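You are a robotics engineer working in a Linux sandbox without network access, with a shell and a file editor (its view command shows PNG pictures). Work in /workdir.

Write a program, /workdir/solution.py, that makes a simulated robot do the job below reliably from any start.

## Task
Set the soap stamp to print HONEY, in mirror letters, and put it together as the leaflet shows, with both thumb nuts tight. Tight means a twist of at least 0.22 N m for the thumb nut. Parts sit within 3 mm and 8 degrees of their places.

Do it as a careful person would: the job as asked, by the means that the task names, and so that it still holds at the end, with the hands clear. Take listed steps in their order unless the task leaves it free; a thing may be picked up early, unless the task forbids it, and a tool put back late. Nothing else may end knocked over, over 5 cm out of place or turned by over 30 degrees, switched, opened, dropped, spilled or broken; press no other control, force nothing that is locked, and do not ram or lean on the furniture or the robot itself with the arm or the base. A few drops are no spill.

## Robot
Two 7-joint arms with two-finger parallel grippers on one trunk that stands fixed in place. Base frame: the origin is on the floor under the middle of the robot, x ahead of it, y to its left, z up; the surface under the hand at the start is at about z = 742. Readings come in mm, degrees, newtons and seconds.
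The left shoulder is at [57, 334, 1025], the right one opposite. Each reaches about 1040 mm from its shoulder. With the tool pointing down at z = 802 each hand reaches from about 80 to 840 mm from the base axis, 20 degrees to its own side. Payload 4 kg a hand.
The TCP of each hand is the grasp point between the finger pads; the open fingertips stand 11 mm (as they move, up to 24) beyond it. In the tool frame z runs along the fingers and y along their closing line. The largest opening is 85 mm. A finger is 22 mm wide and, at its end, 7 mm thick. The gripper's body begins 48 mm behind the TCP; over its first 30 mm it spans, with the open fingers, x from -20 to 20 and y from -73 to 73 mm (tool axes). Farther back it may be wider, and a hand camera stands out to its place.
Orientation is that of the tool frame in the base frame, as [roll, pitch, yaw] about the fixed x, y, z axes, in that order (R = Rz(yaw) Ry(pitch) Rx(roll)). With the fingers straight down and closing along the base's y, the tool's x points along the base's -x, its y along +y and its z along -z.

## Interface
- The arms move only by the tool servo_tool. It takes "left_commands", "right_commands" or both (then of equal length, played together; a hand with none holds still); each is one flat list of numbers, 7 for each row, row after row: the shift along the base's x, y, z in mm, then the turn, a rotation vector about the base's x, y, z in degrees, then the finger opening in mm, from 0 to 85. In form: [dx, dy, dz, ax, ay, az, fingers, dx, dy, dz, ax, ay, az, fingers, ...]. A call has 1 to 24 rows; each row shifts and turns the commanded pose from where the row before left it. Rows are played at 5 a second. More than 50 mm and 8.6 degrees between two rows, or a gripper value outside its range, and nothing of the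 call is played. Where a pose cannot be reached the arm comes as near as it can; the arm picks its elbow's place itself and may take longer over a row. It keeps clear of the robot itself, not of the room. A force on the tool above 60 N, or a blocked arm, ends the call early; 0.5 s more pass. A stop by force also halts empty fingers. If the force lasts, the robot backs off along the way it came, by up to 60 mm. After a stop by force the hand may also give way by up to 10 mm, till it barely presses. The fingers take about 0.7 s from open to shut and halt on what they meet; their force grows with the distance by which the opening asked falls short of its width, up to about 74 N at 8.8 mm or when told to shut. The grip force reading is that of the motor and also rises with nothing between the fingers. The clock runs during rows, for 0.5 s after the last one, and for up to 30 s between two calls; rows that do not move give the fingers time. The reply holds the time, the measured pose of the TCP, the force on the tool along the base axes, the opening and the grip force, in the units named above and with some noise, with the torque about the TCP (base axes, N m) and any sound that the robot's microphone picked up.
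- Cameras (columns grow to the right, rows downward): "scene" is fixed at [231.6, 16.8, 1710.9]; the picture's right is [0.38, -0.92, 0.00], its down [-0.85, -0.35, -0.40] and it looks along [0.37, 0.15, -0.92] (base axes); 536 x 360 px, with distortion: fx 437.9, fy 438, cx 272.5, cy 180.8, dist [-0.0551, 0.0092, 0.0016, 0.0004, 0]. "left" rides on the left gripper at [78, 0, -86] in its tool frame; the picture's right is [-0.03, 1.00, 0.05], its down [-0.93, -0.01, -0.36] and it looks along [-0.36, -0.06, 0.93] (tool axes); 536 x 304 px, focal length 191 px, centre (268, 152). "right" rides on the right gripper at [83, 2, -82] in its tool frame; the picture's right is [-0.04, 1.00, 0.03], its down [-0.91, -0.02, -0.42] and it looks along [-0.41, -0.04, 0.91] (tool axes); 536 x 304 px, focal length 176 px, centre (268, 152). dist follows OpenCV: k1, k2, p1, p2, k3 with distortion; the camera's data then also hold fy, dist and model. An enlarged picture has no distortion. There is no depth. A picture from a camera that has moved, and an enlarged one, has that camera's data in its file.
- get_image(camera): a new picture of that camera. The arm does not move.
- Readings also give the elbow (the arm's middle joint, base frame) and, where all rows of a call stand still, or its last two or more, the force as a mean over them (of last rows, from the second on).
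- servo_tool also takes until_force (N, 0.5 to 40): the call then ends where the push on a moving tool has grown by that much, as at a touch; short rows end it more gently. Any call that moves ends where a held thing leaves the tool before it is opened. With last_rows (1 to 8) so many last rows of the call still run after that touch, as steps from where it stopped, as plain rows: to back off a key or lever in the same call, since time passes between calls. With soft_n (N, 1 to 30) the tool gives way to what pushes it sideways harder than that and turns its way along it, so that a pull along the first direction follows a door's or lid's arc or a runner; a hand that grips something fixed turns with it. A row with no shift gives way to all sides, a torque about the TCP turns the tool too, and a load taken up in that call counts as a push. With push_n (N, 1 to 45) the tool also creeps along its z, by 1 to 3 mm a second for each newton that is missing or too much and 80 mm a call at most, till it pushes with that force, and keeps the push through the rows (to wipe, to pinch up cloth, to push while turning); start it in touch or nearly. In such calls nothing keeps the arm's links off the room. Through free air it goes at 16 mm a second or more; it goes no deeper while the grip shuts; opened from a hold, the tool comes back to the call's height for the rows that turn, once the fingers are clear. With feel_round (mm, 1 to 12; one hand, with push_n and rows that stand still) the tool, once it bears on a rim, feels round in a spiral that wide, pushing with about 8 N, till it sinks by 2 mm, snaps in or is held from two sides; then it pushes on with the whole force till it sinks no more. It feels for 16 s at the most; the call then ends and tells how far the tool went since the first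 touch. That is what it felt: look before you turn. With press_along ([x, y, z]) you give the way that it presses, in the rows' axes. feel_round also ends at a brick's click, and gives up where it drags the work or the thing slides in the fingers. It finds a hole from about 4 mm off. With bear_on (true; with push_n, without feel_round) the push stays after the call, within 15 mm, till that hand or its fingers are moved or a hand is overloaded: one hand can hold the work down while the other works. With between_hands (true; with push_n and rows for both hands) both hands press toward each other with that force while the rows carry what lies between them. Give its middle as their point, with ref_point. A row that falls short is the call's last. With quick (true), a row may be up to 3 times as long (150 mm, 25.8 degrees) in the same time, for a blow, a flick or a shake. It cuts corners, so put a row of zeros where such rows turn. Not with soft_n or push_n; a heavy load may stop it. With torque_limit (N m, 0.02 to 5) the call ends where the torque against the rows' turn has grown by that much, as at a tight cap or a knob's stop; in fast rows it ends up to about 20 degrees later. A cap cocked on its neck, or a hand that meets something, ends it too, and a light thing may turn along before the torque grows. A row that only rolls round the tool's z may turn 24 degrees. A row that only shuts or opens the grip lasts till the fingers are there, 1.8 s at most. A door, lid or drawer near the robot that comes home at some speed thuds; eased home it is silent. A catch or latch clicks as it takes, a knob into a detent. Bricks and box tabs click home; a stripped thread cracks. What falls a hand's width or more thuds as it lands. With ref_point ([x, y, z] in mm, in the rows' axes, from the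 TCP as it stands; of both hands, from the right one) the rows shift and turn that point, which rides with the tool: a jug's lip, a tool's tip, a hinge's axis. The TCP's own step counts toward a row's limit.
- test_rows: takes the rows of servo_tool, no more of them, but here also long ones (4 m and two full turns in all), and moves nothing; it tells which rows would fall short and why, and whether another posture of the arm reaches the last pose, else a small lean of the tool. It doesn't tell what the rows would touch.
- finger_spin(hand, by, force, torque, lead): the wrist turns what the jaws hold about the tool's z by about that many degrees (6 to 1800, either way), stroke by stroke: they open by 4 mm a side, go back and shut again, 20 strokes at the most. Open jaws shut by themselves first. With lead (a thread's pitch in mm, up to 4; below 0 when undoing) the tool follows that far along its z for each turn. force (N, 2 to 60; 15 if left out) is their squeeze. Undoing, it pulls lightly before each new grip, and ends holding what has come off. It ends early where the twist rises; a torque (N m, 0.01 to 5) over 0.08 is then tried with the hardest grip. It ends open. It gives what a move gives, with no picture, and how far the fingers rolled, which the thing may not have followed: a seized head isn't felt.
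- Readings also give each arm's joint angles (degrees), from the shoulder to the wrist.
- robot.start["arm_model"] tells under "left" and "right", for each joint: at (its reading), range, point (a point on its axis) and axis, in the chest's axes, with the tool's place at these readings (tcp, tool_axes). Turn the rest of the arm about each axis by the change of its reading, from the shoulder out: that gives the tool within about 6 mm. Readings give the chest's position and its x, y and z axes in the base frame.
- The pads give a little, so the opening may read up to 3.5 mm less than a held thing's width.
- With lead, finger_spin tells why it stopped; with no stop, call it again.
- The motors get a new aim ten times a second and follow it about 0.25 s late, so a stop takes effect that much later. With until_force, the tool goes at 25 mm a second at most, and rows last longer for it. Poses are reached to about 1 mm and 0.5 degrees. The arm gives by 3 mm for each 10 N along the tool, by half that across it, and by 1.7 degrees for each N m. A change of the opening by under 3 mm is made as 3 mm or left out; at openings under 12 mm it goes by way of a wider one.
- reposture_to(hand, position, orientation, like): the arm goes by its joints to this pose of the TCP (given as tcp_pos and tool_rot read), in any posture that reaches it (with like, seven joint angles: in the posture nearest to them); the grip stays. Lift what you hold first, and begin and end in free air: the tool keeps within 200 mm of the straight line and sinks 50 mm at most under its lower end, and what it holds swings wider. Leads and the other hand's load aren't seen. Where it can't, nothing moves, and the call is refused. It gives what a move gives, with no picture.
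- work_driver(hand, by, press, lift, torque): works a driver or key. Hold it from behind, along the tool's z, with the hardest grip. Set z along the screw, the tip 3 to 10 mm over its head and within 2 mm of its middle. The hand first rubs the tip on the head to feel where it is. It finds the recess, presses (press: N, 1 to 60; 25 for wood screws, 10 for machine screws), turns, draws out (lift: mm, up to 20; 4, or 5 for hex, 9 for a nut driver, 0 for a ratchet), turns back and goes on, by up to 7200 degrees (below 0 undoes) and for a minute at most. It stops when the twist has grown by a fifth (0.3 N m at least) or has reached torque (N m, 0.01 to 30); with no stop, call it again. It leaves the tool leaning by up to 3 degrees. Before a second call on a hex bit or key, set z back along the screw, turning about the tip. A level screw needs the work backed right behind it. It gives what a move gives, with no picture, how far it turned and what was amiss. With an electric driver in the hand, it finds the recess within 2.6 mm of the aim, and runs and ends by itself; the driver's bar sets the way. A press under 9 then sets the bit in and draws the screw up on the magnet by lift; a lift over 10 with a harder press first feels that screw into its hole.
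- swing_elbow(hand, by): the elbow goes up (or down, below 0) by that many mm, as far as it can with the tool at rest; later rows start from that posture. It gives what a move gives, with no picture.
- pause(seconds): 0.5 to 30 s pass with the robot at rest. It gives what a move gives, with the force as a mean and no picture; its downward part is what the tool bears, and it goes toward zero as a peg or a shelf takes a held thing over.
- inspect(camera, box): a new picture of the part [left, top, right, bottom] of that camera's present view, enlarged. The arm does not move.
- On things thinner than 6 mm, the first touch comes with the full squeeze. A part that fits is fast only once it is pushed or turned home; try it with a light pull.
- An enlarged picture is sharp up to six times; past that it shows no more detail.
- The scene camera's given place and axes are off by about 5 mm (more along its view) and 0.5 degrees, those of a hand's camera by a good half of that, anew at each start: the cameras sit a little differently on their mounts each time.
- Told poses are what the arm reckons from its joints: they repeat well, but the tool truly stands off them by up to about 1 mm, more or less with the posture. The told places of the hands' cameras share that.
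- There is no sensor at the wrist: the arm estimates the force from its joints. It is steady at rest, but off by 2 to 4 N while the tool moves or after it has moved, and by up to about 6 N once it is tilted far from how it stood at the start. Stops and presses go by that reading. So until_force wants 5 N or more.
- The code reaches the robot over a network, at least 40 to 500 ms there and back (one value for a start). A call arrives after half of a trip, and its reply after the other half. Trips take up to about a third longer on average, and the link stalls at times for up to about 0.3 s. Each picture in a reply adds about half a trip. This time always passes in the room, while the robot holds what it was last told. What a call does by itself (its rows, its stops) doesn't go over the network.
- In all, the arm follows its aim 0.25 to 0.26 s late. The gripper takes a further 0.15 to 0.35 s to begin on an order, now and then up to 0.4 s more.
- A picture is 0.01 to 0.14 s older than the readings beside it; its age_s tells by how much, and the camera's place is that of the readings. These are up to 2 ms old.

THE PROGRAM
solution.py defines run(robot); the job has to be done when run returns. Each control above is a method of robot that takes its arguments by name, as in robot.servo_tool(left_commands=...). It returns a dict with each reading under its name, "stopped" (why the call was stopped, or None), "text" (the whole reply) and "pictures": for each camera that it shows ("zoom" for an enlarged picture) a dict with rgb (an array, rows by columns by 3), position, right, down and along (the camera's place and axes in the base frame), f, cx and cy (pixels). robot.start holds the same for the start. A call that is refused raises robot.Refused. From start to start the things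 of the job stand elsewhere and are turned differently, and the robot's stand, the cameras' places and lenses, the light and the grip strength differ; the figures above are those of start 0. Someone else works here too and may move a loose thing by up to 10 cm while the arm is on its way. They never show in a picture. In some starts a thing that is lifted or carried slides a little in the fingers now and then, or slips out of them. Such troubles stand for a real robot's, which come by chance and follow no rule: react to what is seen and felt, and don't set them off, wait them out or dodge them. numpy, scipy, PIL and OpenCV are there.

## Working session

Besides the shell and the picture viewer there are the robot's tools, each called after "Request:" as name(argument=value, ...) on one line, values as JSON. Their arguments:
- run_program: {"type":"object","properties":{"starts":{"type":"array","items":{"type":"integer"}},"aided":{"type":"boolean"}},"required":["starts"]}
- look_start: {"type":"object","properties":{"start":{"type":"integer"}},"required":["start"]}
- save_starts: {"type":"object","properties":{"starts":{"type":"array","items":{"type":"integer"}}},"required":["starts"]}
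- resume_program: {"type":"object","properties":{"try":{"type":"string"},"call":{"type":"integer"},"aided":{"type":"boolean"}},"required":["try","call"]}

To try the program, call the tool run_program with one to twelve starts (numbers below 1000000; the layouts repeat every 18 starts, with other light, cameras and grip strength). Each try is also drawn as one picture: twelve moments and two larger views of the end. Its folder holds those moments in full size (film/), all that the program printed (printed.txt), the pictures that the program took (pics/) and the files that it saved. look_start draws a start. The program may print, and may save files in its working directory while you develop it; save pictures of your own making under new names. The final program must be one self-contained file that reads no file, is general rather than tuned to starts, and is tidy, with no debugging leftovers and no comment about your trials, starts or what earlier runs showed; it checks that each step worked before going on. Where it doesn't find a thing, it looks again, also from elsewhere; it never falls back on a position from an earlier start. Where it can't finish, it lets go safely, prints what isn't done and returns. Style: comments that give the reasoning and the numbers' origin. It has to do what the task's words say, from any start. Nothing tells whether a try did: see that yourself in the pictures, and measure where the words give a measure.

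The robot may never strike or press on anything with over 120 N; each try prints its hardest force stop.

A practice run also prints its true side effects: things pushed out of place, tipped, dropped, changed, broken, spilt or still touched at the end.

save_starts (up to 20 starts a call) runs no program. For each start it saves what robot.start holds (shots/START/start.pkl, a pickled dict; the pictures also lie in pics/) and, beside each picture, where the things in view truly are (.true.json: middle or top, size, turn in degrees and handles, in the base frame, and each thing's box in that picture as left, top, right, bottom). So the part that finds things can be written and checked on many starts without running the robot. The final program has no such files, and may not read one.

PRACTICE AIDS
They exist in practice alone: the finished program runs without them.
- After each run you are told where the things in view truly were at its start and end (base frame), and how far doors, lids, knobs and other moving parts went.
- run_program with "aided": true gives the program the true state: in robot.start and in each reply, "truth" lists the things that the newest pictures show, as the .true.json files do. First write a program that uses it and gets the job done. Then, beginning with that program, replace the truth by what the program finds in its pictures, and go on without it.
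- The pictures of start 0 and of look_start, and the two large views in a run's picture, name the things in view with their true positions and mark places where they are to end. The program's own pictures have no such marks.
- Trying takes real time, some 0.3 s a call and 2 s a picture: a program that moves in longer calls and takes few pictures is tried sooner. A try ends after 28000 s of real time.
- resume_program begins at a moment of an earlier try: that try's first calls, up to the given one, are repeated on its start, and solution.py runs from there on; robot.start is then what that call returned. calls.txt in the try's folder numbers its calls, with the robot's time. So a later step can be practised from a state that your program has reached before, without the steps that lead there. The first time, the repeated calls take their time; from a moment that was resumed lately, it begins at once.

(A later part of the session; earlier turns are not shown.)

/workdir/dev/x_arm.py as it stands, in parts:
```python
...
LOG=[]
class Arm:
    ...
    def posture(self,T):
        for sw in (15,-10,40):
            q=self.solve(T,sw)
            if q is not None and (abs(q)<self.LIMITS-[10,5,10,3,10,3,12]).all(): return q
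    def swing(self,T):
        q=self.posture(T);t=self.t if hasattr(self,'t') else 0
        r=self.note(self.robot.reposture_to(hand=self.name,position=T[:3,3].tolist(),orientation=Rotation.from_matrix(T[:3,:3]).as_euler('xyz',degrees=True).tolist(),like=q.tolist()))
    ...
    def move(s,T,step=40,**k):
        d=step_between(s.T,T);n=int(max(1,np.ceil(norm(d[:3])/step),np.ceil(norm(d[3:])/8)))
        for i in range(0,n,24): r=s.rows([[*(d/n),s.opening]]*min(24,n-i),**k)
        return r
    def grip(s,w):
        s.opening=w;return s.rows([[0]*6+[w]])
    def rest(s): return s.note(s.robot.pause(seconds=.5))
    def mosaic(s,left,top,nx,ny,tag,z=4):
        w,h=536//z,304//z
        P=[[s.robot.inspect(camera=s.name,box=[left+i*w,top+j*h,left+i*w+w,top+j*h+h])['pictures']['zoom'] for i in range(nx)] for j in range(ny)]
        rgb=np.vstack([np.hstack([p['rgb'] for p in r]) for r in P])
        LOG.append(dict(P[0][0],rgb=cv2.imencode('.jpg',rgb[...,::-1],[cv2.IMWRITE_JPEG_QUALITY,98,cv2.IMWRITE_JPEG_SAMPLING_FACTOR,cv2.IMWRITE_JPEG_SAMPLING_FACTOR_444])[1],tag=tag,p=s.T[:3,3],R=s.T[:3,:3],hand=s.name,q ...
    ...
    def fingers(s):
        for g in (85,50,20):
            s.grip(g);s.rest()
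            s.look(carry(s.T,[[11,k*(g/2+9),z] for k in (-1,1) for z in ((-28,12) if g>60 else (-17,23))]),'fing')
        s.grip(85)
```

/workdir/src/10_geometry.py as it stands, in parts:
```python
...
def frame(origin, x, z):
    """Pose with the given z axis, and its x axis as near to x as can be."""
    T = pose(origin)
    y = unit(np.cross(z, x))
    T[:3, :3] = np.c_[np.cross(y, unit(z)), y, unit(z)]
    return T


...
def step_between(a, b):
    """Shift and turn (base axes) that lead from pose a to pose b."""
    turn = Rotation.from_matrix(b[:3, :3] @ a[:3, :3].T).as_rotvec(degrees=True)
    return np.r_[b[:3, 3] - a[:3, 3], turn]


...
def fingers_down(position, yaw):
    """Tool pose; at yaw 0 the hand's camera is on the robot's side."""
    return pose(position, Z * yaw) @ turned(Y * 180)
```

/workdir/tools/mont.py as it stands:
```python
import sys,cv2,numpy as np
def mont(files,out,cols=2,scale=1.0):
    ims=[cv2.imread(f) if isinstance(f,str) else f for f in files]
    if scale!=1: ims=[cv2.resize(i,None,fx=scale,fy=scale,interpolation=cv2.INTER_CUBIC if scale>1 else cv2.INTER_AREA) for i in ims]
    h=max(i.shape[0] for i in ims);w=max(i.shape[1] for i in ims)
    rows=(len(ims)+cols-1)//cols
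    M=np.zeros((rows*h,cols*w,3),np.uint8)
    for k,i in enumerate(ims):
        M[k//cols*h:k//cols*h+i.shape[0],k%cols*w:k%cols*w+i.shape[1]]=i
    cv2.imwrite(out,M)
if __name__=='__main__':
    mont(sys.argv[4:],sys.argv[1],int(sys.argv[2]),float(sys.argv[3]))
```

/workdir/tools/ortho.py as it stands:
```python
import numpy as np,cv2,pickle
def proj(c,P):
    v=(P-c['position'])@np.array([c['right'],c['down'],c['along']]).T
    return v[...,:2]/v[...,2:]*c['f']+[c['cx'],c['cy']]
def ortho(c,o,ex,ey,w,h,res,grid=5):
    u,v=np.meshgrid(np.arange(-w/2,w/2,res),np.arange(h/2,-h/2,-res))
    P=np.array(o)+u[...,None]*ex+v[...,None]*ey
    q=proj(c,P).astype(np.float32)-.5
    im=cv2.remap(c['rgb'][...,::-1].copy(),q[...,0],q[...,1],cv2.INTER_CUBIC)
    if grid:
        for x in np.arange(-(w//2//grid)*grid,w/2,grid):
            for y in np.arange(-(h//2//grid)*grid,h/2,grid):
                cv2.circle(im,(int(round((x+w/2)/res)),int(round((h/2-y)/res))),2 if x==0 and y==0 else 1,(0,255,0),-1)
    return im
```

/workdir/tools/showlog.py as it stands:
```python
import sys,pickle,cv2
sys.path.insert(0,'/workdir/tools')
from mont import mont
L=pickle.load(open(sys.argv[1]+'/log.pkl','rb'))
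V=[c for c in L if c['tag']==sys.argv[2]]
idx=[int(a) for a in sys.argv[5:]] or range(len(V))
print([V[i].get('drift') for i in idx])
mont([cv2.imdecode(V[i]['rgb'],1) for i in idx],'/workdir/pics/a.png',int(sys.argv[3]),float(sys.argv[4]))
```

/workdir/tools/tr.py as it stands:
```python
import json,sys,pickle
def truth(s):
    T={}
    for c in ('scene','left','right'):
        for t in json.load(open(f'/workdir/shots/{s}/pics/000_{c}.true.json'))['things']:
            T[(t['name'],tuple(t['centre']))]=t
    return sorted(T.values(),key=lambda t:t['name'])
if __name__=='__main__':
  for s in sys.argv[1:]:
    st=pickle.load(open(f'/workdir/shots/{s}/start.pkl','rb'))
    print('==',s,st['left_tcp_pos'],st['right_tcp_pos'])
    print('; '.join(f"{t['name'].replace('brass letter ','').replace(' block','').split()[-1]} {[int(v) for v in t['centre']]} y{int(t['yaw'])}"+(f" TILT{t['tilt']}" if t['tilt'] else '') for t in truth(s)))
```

View /workdir/start0/pics/000_scene.png

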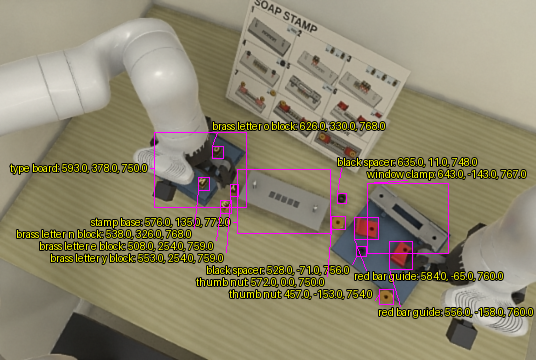

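```bash
cd /workdir && python tools/showlog.py runs/008_start4 survey 2 0.6 0 1 2 3 5 6 7 8 && cp pics/a.png pics/a1.png && python tools/showlog.py runs/008_start4 leaflet 1 1.3 && cp pics/a.png pics/a2.png; python tools/tr.py 0 1 2 3 4 5 6 7 8 9 10 11 12 13 14 15 16 17; ls runs/008_start4; cat shots/4/pics/000_scene.true.json | head -60
```

```text
[array([0., 0., 0.]), array([ 0. ,  0. , -0.1]), array([0.1, 0. , 0.1]), array([ 0. ,  0. , -0.1]), array([0., 0., 0.]), array([0., 0., 0.]), array([0., 0., 0.]), array([ 0. ,  0. , -0.1])]
[array([0., 0., 0.])]
== 0 [474.5, 265.1, 1004.0] [426.5, -172.0, 1083.8]
spacer [528, -71, 756] y174; spacer [635, 11, 748] y-17; e [508, 254, 759] y68; h [680, 387, 768] y153; k [552, 406, 768] y-100; l [545, 366, 768] y80; n [538, 326, 768] y80; o [626, 330, 768] y80; y [553, 254, 759] y101; guide [584, -65, 760] y-80; guide [556, -158, 760] y-14; base [576, 135, 772] y-91; nut [572, 0, 750] y124; nut [457, -153, 754] y87 TILT43; board [593, 378, 750] y-100; clamp [643, -143, 767] y70
== 1 [348.6, 526.4, 1023.5] [450.8, -304.3, 1054.1]
spacer [662, -156, 764] y7; spacer [541, -243, 764] y130; e [809, 273, 760] y-101 TILT90; h [547, 175, 760] y178 TILT90; k [628, 292, 776] y-101; n [640, 150, 767] y172; o [768, 177, 760] y-76 TILT90; y [784, 238, 767] y20; board [642, -243, 759] y-100; guide [623, -186, 768] y-58; guide [619, -265, 768] y-110; base [670, 16, 781] y23; nut [581, -126, 765] y-15; nut [610, -319, 765] y19; clamp [698, -242, 775] y69
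== 2 [519.3, 160.6, 983.1] [574.5, -381.7, 981.7]
spacer [524, -179, 746] y-57; spacer [520, -225, 746] y32; e [586, 323, 756] y-103; h [660, 156, 748] y178; k [579, 286, 756] y-100; l [573, 249, 756] y80; n [703, 146, 748] y-134; o [739, 260, 748] y-67; y [711, 217, 748] y-111; guide [583, -153, 749] y107; guide [584, -277, 749] y-133; base [552, 1, 760] y17; nut [508, -126, 747] y100; nut [713, -207, 742] y-137 TILT38; board [618, 260, 739] y-100; clamp [668, -221, 756] y102
== 3 [453.4, 76.8, 1086.9] [499.7, -378.4, 1031.3]
spacer [575, -228, 753] y77; spacer [591, -293, 753] y7; e [614, 276, 763] y92; h [768, 142, 755] y2; k [615, 239, 763] y-88; l [616, 202, 763] y92; n [648, 111, 749] y-155 TILT90; o [545, 268, 746] y25 TILT90; y [752, 228, 755] y64; board [659, -254, 749] y-94; guide [654, -183, 756] y-81; guide [650, -283, 756] y-94; base [664, -10, 767] y-1; nut [605, -175, 754] y-130; nut [557, -335, 754] y128; clamp [733, -247, 763] y96
== 4 [399.1, 659.4, 1006.6] [419.4, -187.3, 1072.5]
spacer [504, -121, 761] y94; spacer [618, -15, 753] y-44; e [684, 242, 763] y-62; h [763, 365, 763] y-7; k [626, 418, 771] y-153; l [592, 400, 771] y27; n [618, 238, 763] y-113; o [731, 230, 763] y61; y [744, 315, 763] y-56; board [600, -149, 757] y-97; guide [585, -98, 764] y-135; guide [569, -186, 764] y140; base [575, 112, 775] y146; nut [520, -65, 762] y-119; nut [552, -238, 762] y-82; clamp [652, -172, 772] y76
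== 5 [428.7, 165.1, 1076.8] [538.3, -247.6, 998.2]
spacer [622, -156, 755] y-62; spacer [786, -28, 748] y-113; e [573, 355, 766] y103; h [752, 211, 758] y-94; k [581, 318, 766] y-77; l [590, 281, 766] y103; n [630, 209, 758] y95; o [722, 360, 758] y137; y [748, 305, 758] y-16; board [696, -191, 751] y-92; guide [695, -164, 759] y-73; guide [689, -241, 759] y38; base [650, 107, 770] y-151; nut [653, -43, 749] y-93; nut [616, -228, 757] y95; clamp [757, -185, 765] y96
== 6 [494.1, 226.8, 1005.0] [470.7, -271.5, 1069.6]
spacer [640, -96, 758] y74; spacer [545, -188, 758] y3; e [571, 193, 760] y60; h [762, 269, 760] y15; k [598, 297, 768] y-77; l [607, 259, 768] y103; n [769, 188, 760] y175; o [732, 184, 760] y-149; y [683, 296, 768] y-77; guide [636, -158, 761] y-10; guide [627, -217, 761] y127; base [624, 67, 773] y129; nut [591, -89, 759] y-146; nut [541, -128, 759] y139; board [645, 288, 751] y-77; clamp [707, -213, 770] y87
== 7 [425.2, 175.7, 1061.7] [470.3, -272.1, 1057.5]
spacer [541, -157, 758] y4; spacer [568, -204, 758] y51; e [737, 322, 751] y123 TILT90; h [638, 292, 770] y78; k [556, 330, 770] y-102; l [547, 290, 770] y78; n [565, 199, 762] y-179; o [695, 208, 751] y175 TILT90; y [646, 333, 770] y-102; board [633, -179, 753] y-77; guide [614, -128, 761] y32; guide [621, -248, 761] y-108; base [584, 107, 775] y12; nut [545, -98, 759] y-18; nut [456, -260, 752] y-55; clamp [693, -165, 768] y92
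== 8 [296.8, 586.1, 1059.8] [520.7, -155.4, 995.3]
spacer [554, -114, 754] y51; spacer [712, 9, 746] y-106; e [575, 370, 764] y2; h [690, 396, 764] y89; n [752, 331, 746] y-6 TILT90; o [760, 400, 756] y-160; y [769, 350, 756] y-126; board [651, -142, 750] y-74; guide [620, -79, 758] y40; guide [636, -166, 758] y89; base [618, 147, 768] y-31; nut [598, 4, 747] y53; nut [573, -266, 756] y66; clamp [699, -121, 766] y97
== 9 [498.0, 217.5, 1023.0] [495.5, -223.0, 1014.7]
spacer [500, -124, 757] y-147; spacer [586, -44, 757] y57; e [730, 371, 750] y11 TILT90; h [465, 402, 750] y-144 TILT90; k [563, 346, 769] y-79; l [571, 305, 769] y101; n [527, 232, 761] y60; o [610, 221, 761] y126; y [524, 258, 755] y98 TILT106; board [602, -129, 752] y-77; guide [576, -88, 761] y-169; guide [581, -172, 761] y-18; base [579, 57, 774] y-174; nut [501, -73, 758] y123; nut [522, -236, 758] y-97; clamp [675, -97, 767] y88
== 10 [516.2, 170.9, 1033.8] [487.1, -241.4, 1058.9]
spacer [525, -192, 756] y-66; spacer [542, -259, 756] y178; e [766, 174, 760] y108; h [752, 234, 760] y-50; k [608, 302, 768] y-93; l [606, 262, 768] y87; n [766, 334, 749] y-1 TILT90; o [758, 273, 760] y-35; y [526, 317, 753] y72 TILT90; guide [593, -190, 760] y-179; guide [621, -256, 760] y-96; base [670, 94, 772] y2; nut [536, -129, 758] y-4; nut [568, -297, 758] y-127; board [652, 279, 750] y-93; clamp [684, -171, 767] y89
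== 11 [482.0, 251.6, 1049.7] [440.7, -129.0, 1096.4]
spacer [521, -207, 758] y-141; spacer [588, -46, 758] y82; e [542, 272, 768] y82; h [676, 219, 761] y-145; k [553, 345, 768] y-98; l [548, 309, 768] y82; n [559, 382, 768] y82; o [717, 233, 761] y95; y [544, 219, 761] y108; guide [524, -116, 762] y-156; guide [571, -199, 762] y159; base [590, 105, 772] y49; nut [520, -67, 760] y57; nut [528, -256, 753] y133 TILT10; board [592, 321, 752] y-98; clamp [644, -159, 770] y86
== 12 [469.1, 274.2, 1050.2] [528.8, -124.4, 1021.1]
spacer [599, -73, 754] y87; spacer [780, 23, 747] y112; e [684, 265, 758] y-98; h [761, 386, 747] y15 TILT90; k [577, 371, 767] y-72; l [590, 331, 767] y108; n [505, 373, 747] y19 TILT90; o [740, 272, 758] y121; y [584, 188, 751] y4 TILT90; board [681, -127, 749] y-91; guide [674, -72, 758] y178; guide [610, -146, 758] y-169; base [669, 132, 771] y-97; nut [621, 2, 748] y81; nut [621, -218, 756] y-8; clamp [753, -123, 764] y100
== 13 [535.9, 85.3, 1004.4] [483.2, -399.5, 1048.0]
spacer [553, -283, 755] y-134; spacer [584, -349, 755] y-38; e [665, 24, 751] y-13 TILT90; h [809, 41, 758] y100; k [660, 174, 766] y-111; l [646, 136, 766] y69; n [631, 98, 766] y-106; o [808, 89, 758] y-6; y [823, 151, 758] y149; guide [647, -283, 758] y-74; guide [631, -396, 758] y-67; base [633, -138, 771] y-177; nut [574, -230, 756] y109; nut [582, -420, 756] y-94; board [696, 139, 748] y-111; clamp [719, -331, 765] y103
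== 14 [505.2, 199.9, 1031.4] [464.1, -283.2, 1083.8]
spacer [534, -129, 760] y-134; spacer [513, -236, 760] y-139; e [710, 337, 762] y-159; h [660, 158, 752] y-135 TILT90; k [559, 320, 770] y-99; l [553, 281, 770] y81; n [547, 242, 770] y81; o [721, 282, 762] y74; y [580, 189, 762] y161; guide [592, -133, 763] y-125; guide [568, -259, 763] y-129; base [602, 92, 774] y172; nut [569, -189, 761] y-172; nut [497, -276, 761] y3; board [600, 294, 753] y-99; clamp [664, -189, 772] y85
== 15 [495.9, 224.8, 1027.3] [498.6, -215.8, 1002.1]
spacer [713, -56, 754] y131; spacer [714, -132, 754] y-8; e [675, 217, 764] y104; h [712, 317, 764] y148; k [559, 383, 772] y-101; l [552, 345, 772] y79; n [567, 233, 764] y38; o [720, 358, 754] y-24 TILT90; y [637, 349, 772] y79; board [584, -132, 757] y-80; guide [561, -90, 765] y-115; guide [580, -157, 765] y-44; base [541, 79, 777] y149; nut [506, -83, 763] y-118; nut [495, -204, 763] y-23; clamp [658, -112, 773] y-78
== 16 [419.6, 187.3, 1082.4] [469.5, -273.8, 1067.8]
spacer [564, -120, 756] y5; spacer [537, -180, 756] y36; e [705, 274, 759] y27; h [723, 330, 759] y-175; k [553, 298, 766] y-94; l [551, 260, 766] y86; n [539, 185, 759] y-129; o [600, 161, 759] y-160; y [729, 206, 759] y20; board [649, -178, 752] y-105; guide [655, -124, 760] y93; guide [627, -237, 760] y-85; base [585, 59, 771] y-157; nut [643, -68, 758] y-65; nut [750, -191, 758] y20; clamp [713, -178, 768] y-106
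== 17 [463.8, 283.7, 1066.8] [448.6, -100.9, 1062.6]
spacer [788, 4, 738] y-158; spacer [625, -35, 746] y-169; e [581, 481, 758] y97; h [511, 353, 739] y5 TILT90; k [586, 439, 758] y-83; l [591, 398, 758] y97; n [646, 309, 750] y25; o [714, 324, 750] y-65; y [758, 438, 750] y-45; board [660, -41, 741] y-86; guide [642, 32, 750] y176; guide [626, -85, 750] y151; base [719, 186, 763] y-41; nut [597, 44, 748] y102; nut [577, -14, 748] y6; clamp [714, -19, 756] y92
calls.txt
film
film.png
log.pkl
pics
printed.txt
solution.py
{"time_s": 0.0, "things": [{"name": "stamp base", "centre": [575.0, 112.0, 775.0], "size": [191.0, 76.0, 58.0], "yaw": 146.0, "tilt": 0, "foot_top_z": [747.0, 804.0], "box": [208, 165, 290, 239]}, {"name": "brass letter h block", "centre": [763.0, 365.0, 763.0], "size": [13.0, 21.0, 33.0], "yaw": -7.0, "tilt": 0, "foot_top_z": [747.0, 780.0], "box": [172, 99, 182, 109]}, {"name": "brass letter o block", "centre": [731.0, 230.0, 763.0], "size": [13.0, 21.0, 33.0], "yaw": 61.0, "tilt": 0, "foot_top_z": [747.0, 780.0], "box": [218, 124, 228, 135]}, {"name": "brass letter n block", "centre": [618.0, 238.0, 763.0], "size": [13.0, 21.0, 33.0], "yaw": -113.0, "tilt": 0, "foot_top_z": [747.0, 780.0], "box": [200, 165, 211, 176]}, {"name": "brass letter e block", "centre": [684.0, 242.0, 763.0], "size": [13.0, 21.0, 33.0], "yaw": -62.0, "tilt": 0, "foot_top_z": [747.0, 780.0], "box": [209, 140, 217, 151]}, {"name": "brass letter y block", "centre": [744.0, 315.0, 763.0], "size": [13.0, 21.0, 33.0], "yaw": -56.0, "tilt": 0, "foot_top_z": [747.0, 780.0], "box": [189, 110, 197, 122]}, {"name": "window clamp", "centre": [652.0, -172.0, 772.0], "size": [182.0, 48.0, 11.0], "yaw": 76.0, "tilt": 0, "foot_top_z": [766.0, 777.0], "box": [333, 177, 410, 233]}, {"name": "black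 spacer", "centre": [504.0, -121.0, 761.0], "size": [19.0, 19.0, 12.0], "yaw": 94.0, "tilt": 0, "foot_top_z": [755.0, 767.0], "box": [331, 255, 339, 263]}, {"name": "red bar guide", "centre": [585.0, -98.0, 764.0], "size": [46.0, 34.0, 19.0], "yaw": -135.0, "tilt": 0, "foot_top_z": [755.0, 774.0], "box": [323, 210, 346, 236]}, {"name": "black spacer", "centre": [618.0, -15.0, 753.0], "size": [19.0, 19.0, 12.0], "yaw": -44.0, "tilt": 0, "foot_top_z": [747.0, 759.0], "box": [300, 196, 308, 205]}, {"name": "red bar guide", "centre": [569.0, -186.0, 764.0], "size": [46.0, 34.0, 19.0], "yaw": 140.0, "tilt": 0, "foot_top_z": [755.0, 774.0], "box": [356, 228, 381, 251]}, {"name": "thumb nut", "centre": [520.0, -65.0, 762.0], "size": [29.0, 29.0, 15.0], "yaw": -119.0, "tilt": 0, "foot_top_z": [755.0, 770.0], "box": [308, 238, 320, 251]}, {"name": "thumb nut", "centre": [552.0, -238.0, 762.0], "size": [29.0, 29.0, 15.0], "yaw": -82.0, "tilt": 0, "foot_top_z": [755.0, 770.0], "box": [382, 246, 395, 259]}, {"name": "fittings board", "centre": [600.0, -149.0, 757.0], "size": [215.0, 226.0, 20.0], "yaw": -97.0, "tilt": 0, "foot_top_z": [747.0, 766.0], "box": [297, 165, 413, 287]}, {"name": "brass letter l block", "centre": [592.0, 400.0, 771.0], "size": [13.0, 21.0, 33.0], "yaw": 27.0, "tilt": 0, "foot_top_z": [754.0, 788.0], "box": [135, 156, 145, 165]}, {"name": "brass letter k block", "centre": [626.0, 418.0, 771.0], "size": [13.0, 21.0, 33.0], "yaw": -153.0, "tilt": 0, "foot_top_z": [754.0, 788.0], "box": [133, 142, 144, 150]}]}
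```

View /workdir/pics/a1.png

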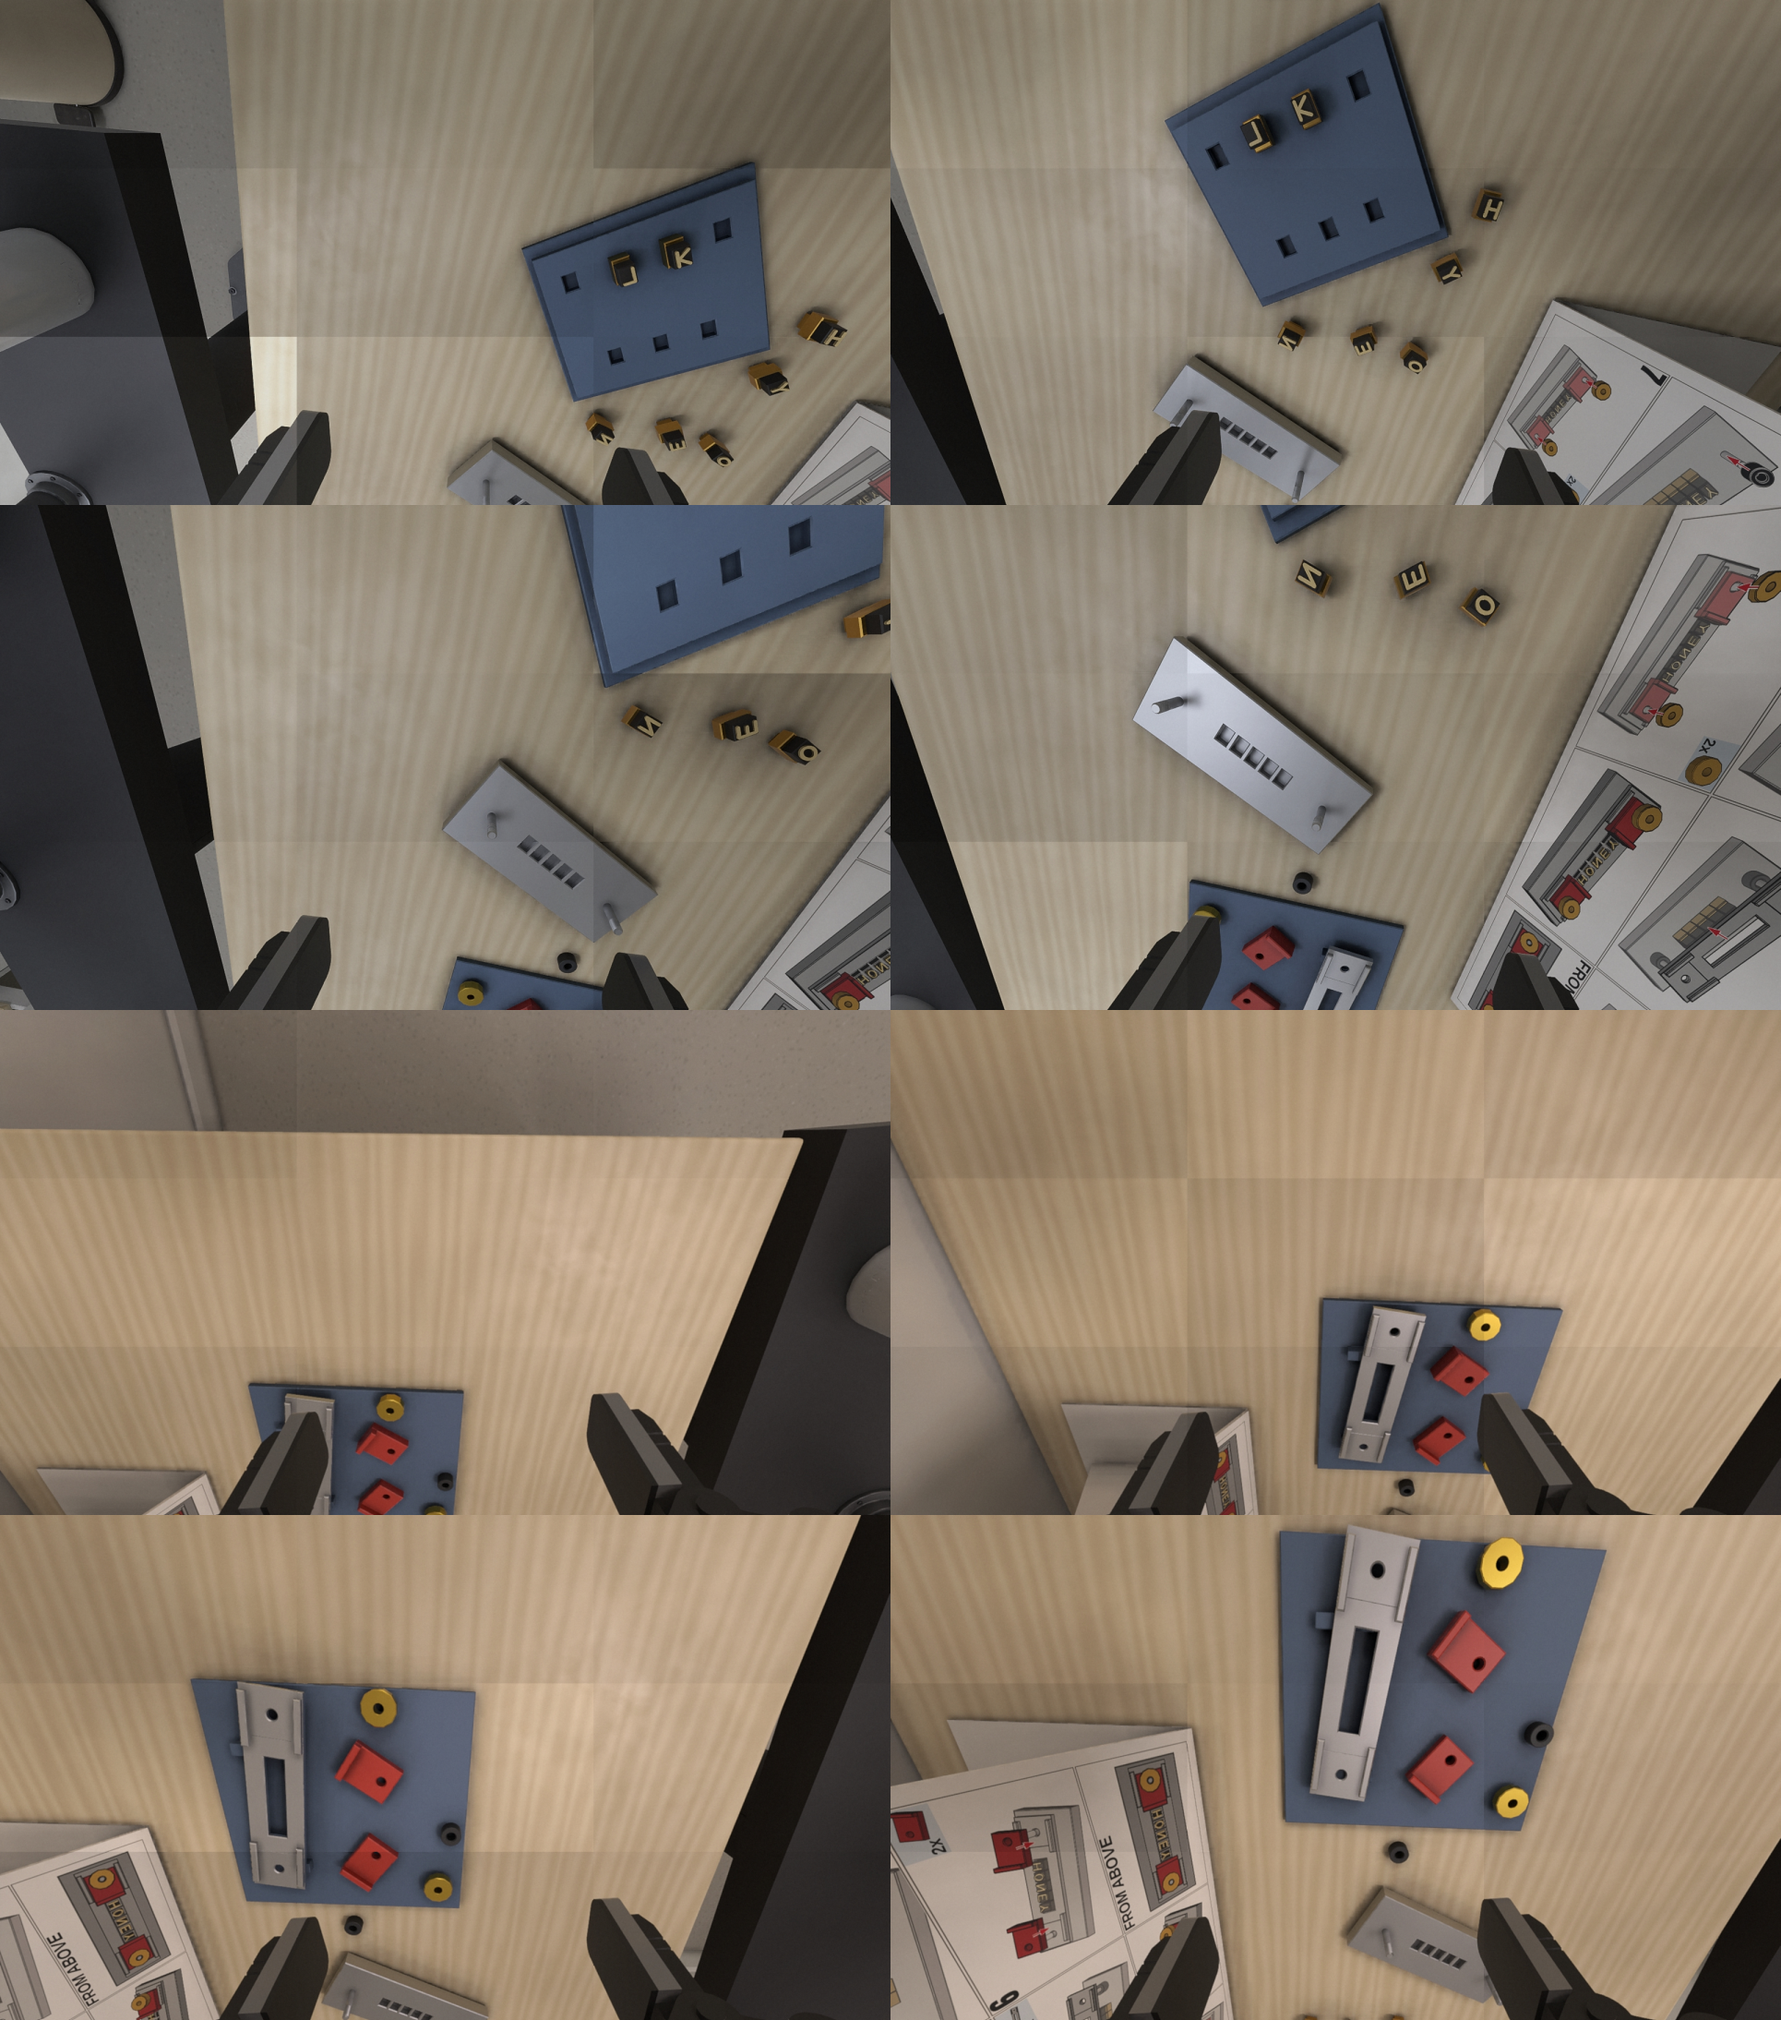

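View /workdir/pics/a2.png

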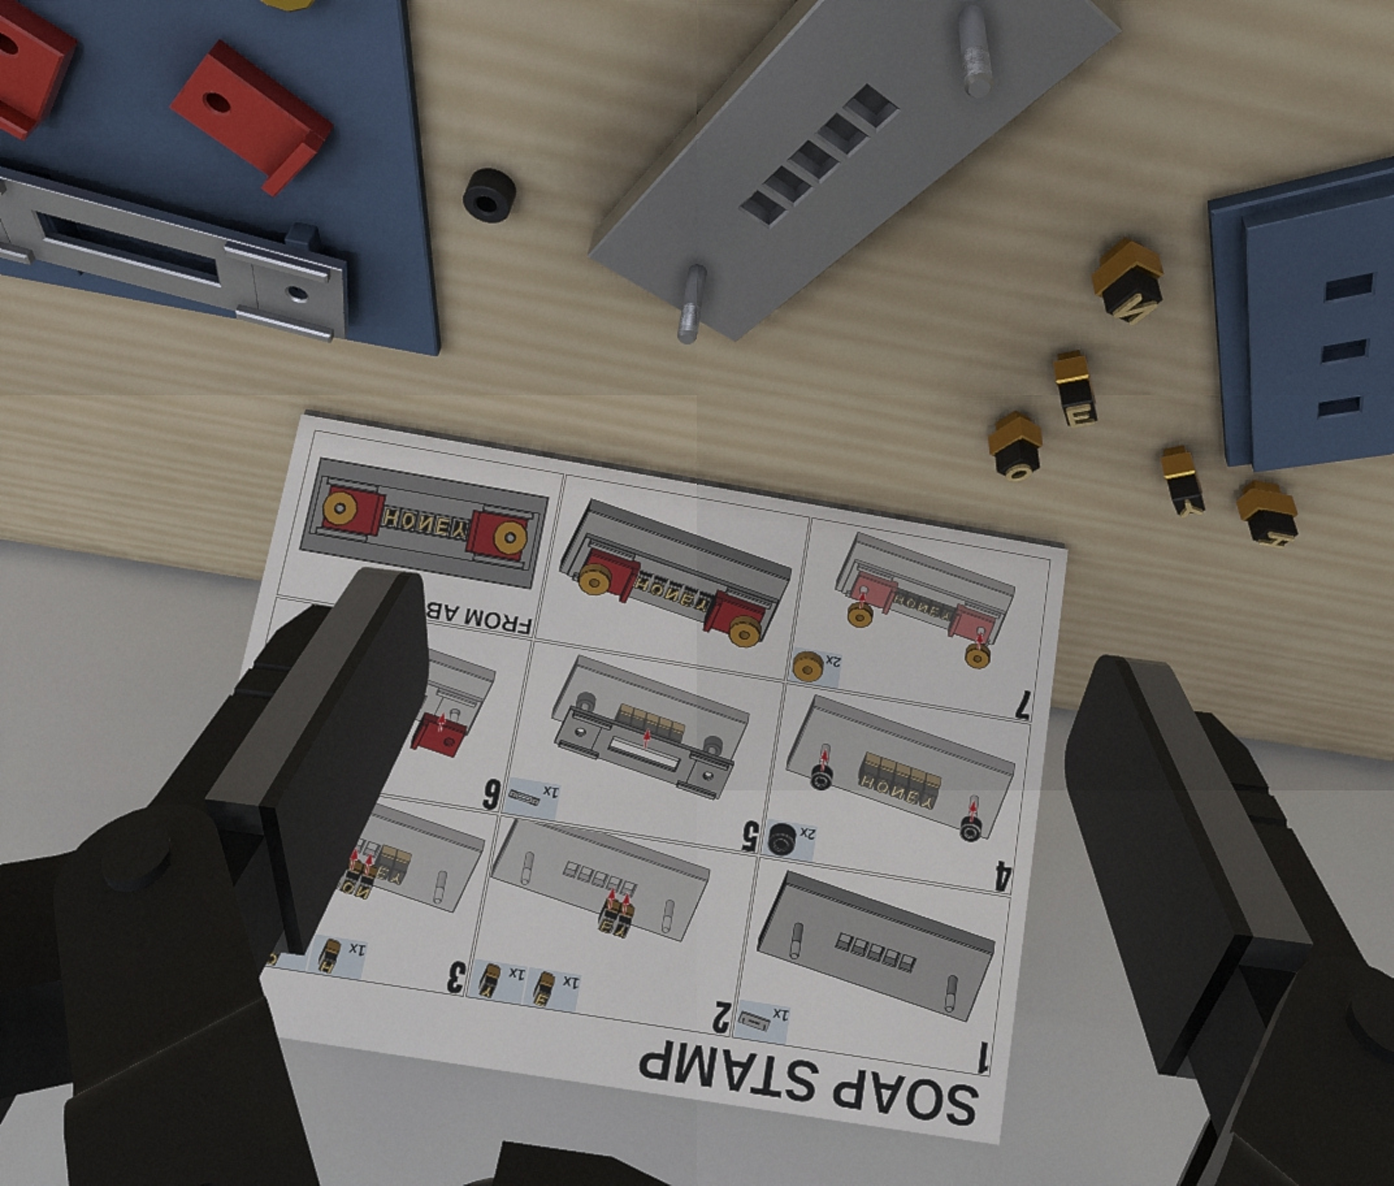

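```bash
cd /workdir
cat > dev/x_hand.py <<'E'
def run(robot):
    L,R=Arm(robot,'left'),Arm(robot,'right')
    for A in (L,R): A.swing(fingers_down([440,A.side*520,1020],A.side*-90))
    R.fingers();L.fingers()
    # right camera looks toward +y
    T=frame([480,-170,930],Z,[0,1,.3])
    print(R.posture(T));R.swing(T)
    for yaw,w in ((0,85),(-90,85),(-90,20),(90,50),(130,20)):
        L.swing(fingers_down([480,130,900],yaw));L.grip(w);L.rest()
        R.mosaic(134,0,2,4,'hand');LOG[-1].update(oT=L.T,ow=L.width,om=L.mount,oq=L.joints)
    for A in (L,R): A.swing(fingers_down([440,A.side*520,1020],A.side*-90))
    T=frame([480,170,930],Z,[0,-1,.3]);L.swing(T)
    for yaw,w in ((0,30),(90,30)):
        R.swing(fingers_down([480,-130,900],yaw));R.grip(w);R.rest()
        L.mosaic(134,0,2,4,'hand');LOG[-1].update(oT=R.T,ow=R.width,om=R.mount,oq=R.joints)
    pickle.dump(LOG,open('log.pkl','wb'))
E
cat src/10_geometry.py dev/x_arm.py dev/x_hand.py > solution.py
```

```text
(no output)
```

Request:
run_program(starts=[0], aided=true)

```text
start 0: the program crashed; ended at 44 s after 27 calls; force stops 0; side effects: none; picture: runs/009_start0/film.png
truly, at the start (base frame, mm): stamp base middle [576.0, 135.0, 772.0], turned -91.0 degrees; brass letter h block middle [680.0, 387.0, 768.0], turned 153.0 degrees; brass letter o block middle [626.0, 330.0, 768.0], turned 80.0 degrees; brass letter n block middle [538.0, 326.0, 768.0], turned 80.0 degrees; brass letter e block middle [508.0, 254.0, 759.0], turned 68.0 degrees; brass letter y block middle [553.0, 254.0, 759.0], turned 101.0 degrees; window clamp middle [643.0, -143.0, 767.0], turned 70.0 degrees; black spacer middle [528.0, -71.0, 756.0], turned 174.0 degrees; red bar guide middle [584.0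, -65.0, 760.0], turned -80.0 degrees; black spacer middle [635.0, 11.0, 748.0], turned -17.0 degrees; red bar guide middle [556.0, -158.0, 760.0], turned -14.0 degrees; thumb nut middle [572.0, 0.0, 750.0], turned 124.0 degrees; thumb nut middle [457.0, -153.0, 754.0], turned 87.0 degrees; brass letter l block middle [545.0, 366.0, 768.0], turned 80.0 degrees; brass letter k block middle [552.0, 406.0, 768.0], turned -100.0 degrees; type board middle [593.0, 378.0, 750.0], turned -100.0 degrees
truly, at the end (base frame, mm): stamp base middle [576.0, 135.0, 772.0], turned -91.0 degrees; brass letter h block middle [680.0, 387.0, 768.0], turned 153.0 degrees; brass letter o block middle [626.0, 330.0, 768.0], turned 80.0 degrees; brass letter n block middle [538.0, 326.0, 768.0], turned 80.0 degrees; brass letter e block middle [508.0, 254.0, 759.0], turned 68.0 degrees; brass letter y block middle [553.0, 254.0, 759.0], turned 101.0 degrees; window clamp middle [643.0, -143.0, 767.0], turned 70.0 degrees; black spacer middle [528.0, -71.0, 756.0], turned 174.0 degrees; red bar guide middle [584.0, -65.0, 760.0], turned -80.0 degrees; black spacer middle [635.0, 11.0, 748.0], turned -17.0 degrees; red bar guide middle [556.0, -158.0, 760.0], turned -14.0 degrees; thumb nut middle [572.0, 0.0, 750.0], turned 124.0 degrees; thumb nut middle [457.0, -153.0, 754.0], turned 87.0 degrees; brass letter k block middle [552.0, 406.0, 768.0], turned -100.0 degrees; brass letter l block middle [545.0, 366.0, 768.0], turned 80.0 degrees; type board middle [593.0, 378.0, 750.0], turned -100.0 degrees
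[-42.91260662  80.54462959 -36.98387418 100.26460081 -54.51681077
  77.61489708 157.80981977]
Traceback (most recent call last):
  File "solution.py", line 156, in run
    print(R.posture(T));R.swing(T)
                        ~~~~~~~^^^
  File "solution.py", line 124, in swing
    r=self.note(self.robot.reposture_to(hand=self.name,position=T[:3,3].tolist(),orientation=Rotation.from_matrix(T[:3,:3]).as_euler('xyz',degrees=True).tolist(),like=q.tolist()))
                ~~~~~~~~~~~~~~~~~~~~~~~^^^^^^^^^^^^^^^^^^^^^^^^^^^^^^^^^^^^^^^^^^^^^^^^^^^^^^^^^^^^^^^^^^^^^^^^^^^^^^^^^^^^^^^^^^^^^^^^^^^^^^^^^^^^^^^^^^^^^^^^^^^^^^^^^^^^^^^^^^^
Refused: it found no way there; nothing moved
```

```bash
cd /workdir && cat > dev/x_hand.py <<'E'
def run(robot):
    L,R=Arm(robot,'left'),Arm(robot,'right')
    for A in (L,R): A.swing(fingers_down([440,A.side*520,1020],A.side*-90))
    for A,B,poses in ((R,L,((0,85),(-90,85),(-90,20),(90,50),(130,20))),(L,R,((0,30),(90,30)))):
        T=frame([480,A.side*170,930],Z,[0,-A.side,-.15])
        print(A.posture(T));A.move(T);print(A.joints,step_between(A.T,T))
        for yaw,w in poses:
            try: B.swing(fingers_down([480,B.side*130,900],yaw))
            except Exception as e: print(yaw,e);continue
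            B.grip(w);B.rest()
            A.mosaic(134,0,2,3,'hand');LOG[-1].update(oT=B.T,ow=B.width,om=B.mount,oq=B.joints)
        for C in (B,A): C.move(fingers_down([440,C.side*520,1020],C.side*-90)) if C is A else C.swing(fingers_down([440,C.side*520,1020],C.side*-90))
    pickle.dump(LOG,open('log.pkl','wb'))
E
cat src/10_geometry.py dev/x_arm.py dev/x_hand.py > solution.py
```

```text
(no output)
```

Request:
run_program(starts=[0], aided=true)

```text
start 0: the program ran to its end; ended at 144 s after 71 calls; force stops 0; side effects: none; picture: runs/010_start0/film.png
truly, at the start (base frame, mm): stamp base middle [576.0, 135.0, 772.0], turned -91.0 degrees; brass letter h block middle [680.0, 387.0, 768.0], turned 153.0 degrees; brass letter o block middle [626.0, 330.0, 768.0], turned 80.0 degrees; brass letter n block middle [538.0, 326.0, 768.0], turned 80.0 degrees; brass letter e block middle [508.0, 254.0, 759.0], turned 68.0 degrees; brass letter y block middle [553.0, 254.0, 759.0], turned 101.0 degrees; window clamp middle [643.0, -143.0, 767.0], turned 70.0 degrees; black spacer middle [528.0, -71.0, 756.0], turned 174.0 degrees; red bar guide middle [584.0, -65.0, 760.0], turned -80.0 degrees; black spacer middle [635.0, 11.0, 748.0], turned -17.0 degrees; red bar guide middle [556.0, -158.0, 760.0], turned -14.0 degrees; thumb nut middle [572.0, 0.0, 750.0], turned 124.0 degrees; thumb nut middle [457.0, -153.0, 754.0], turned 87.0 degrees; brass letter l block middle [545.0, 366.0, 768.0], turned 80.0 degrees; brass letter k block middle [552.0, 406.0, 768.0], turned -100.0 degrees; type board middle [593.0, 378.0, 750.0], turned -100.0 degrees
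truly, at the end (base frame, mm): stamp base middle [576.0, 135.0, 772.0], turned -91.0 degrees; brass letter h block middle [680.0, 387.0, 768.0], turned 153.0 degrees; brass letter o block middle [626.0, 330.0, 768.0], turned 80.0 degrees; brass letter n block middle [538.0, 326.0, 768.0], turned 80.0 degrees; brass letter e block middle [508.0, 254.0, 759.0], turned 68.0 degrees; brass letter y block middle [553.0, 254.0, 759.0], turned 101.0 degrees; window clamp middle [643.0, -143.0, 767.0], turned 70.0 degrees; black spacer middle [528.0, -71.0, 756.0], turned 174.0 degrees; red bar guide middle [584.0, -65.0, 760.0], turned -80.0 degrees; black spacer middle [635.0, 11.0, 748.0], turned -17.0 degrees; red bar guide middle [556.0, -158.0, 760.0], turned -14.0 degrees; thumb nut middle [572.0, 0.0, 750.0], turned 124.0 degrees; thumb nut middle [457.0, -153.0, 754.0], turned 87.0 degrees; brass letter k block middle [552.0, 406.0, 768.0], turned -100.0 degrees; brass letter l block middle [545.0, 366.0, 768.0], turned 80.0 degrees; type board middle [593.0, 378.0, 750.0], turned -100.0 degrees
[-31.36464523  55.56153773 -18.17580529 106.65259334 -61.84530525
  75.85086422 156.07175722]
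[-60.  104.  -93.5 104.8  29.8  48.4  73.6] [-1.6         0.5        -0.4        -0.63172425  0.13848682  0.18975139]
[-31.38668574  55.56663153 -18.17469168 106.63625222 -61.820437
  75.86567545 156.05984869]
[-89.4  61.  -82.3 134.8   3.3   5.8  29.1] [  14.7        -141.6         -36.5          -0.65705892  -46.91798637
  -55.08766621]
```

```bash
cd /workdir && cat > dev/h1.py <<'E'
import sys,pickle,cv2,numpy as np
sys.path.insert(0,'tools')
from ortho import *
from mont import mont
L=[c for c in pickle.load(open('runs/010_start0/log.pkl','rb')) if c['tag']=='hand']
out=[]
for c in L[:4]:
    c['rgb']=cv2.imdecode(c['rgb'],1)[...,::-1]
    c['rgb']=(255*(c['rgb']/255)**.6).astype(np.uint8)
    T=c['oT'];e=np.linalg.inv(T)@np.r_[c['position'],1];print(e.round(),c['om'][:3,3].round(1),c['om'][:3,2].round(2),c['ow'])
    ex=T[:3,0] if abs(e[1])>abs(e[0]) else T[:3,1]
    out.append(ortho(c,T[:3,3]-100*T[:3,2],ex,-T[:3,2],280,320,.4,20))
mont(out,'pics/a.png',2)
E
python dev/h1.py
```

```text
[  -3. -370. -125.    1.] [ 77.5  -0.1 -86.2] [-0.36 -0.06  0.93] 85.2
[-370.    4. -124.    1.] [ 77.5  -0.1 -86.2] [-0.36 -0.06  0.93] 85.2
[-370.    4. -124.    1.] [ 77.5  -0.1 -86.2] [-0.36 -0.06  0.93] 19.9
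[ 369.   -3. -126.    1.] [ 77.5  -0.1 -86.2] [-0.36 -0.06  0.93] 49.9
```

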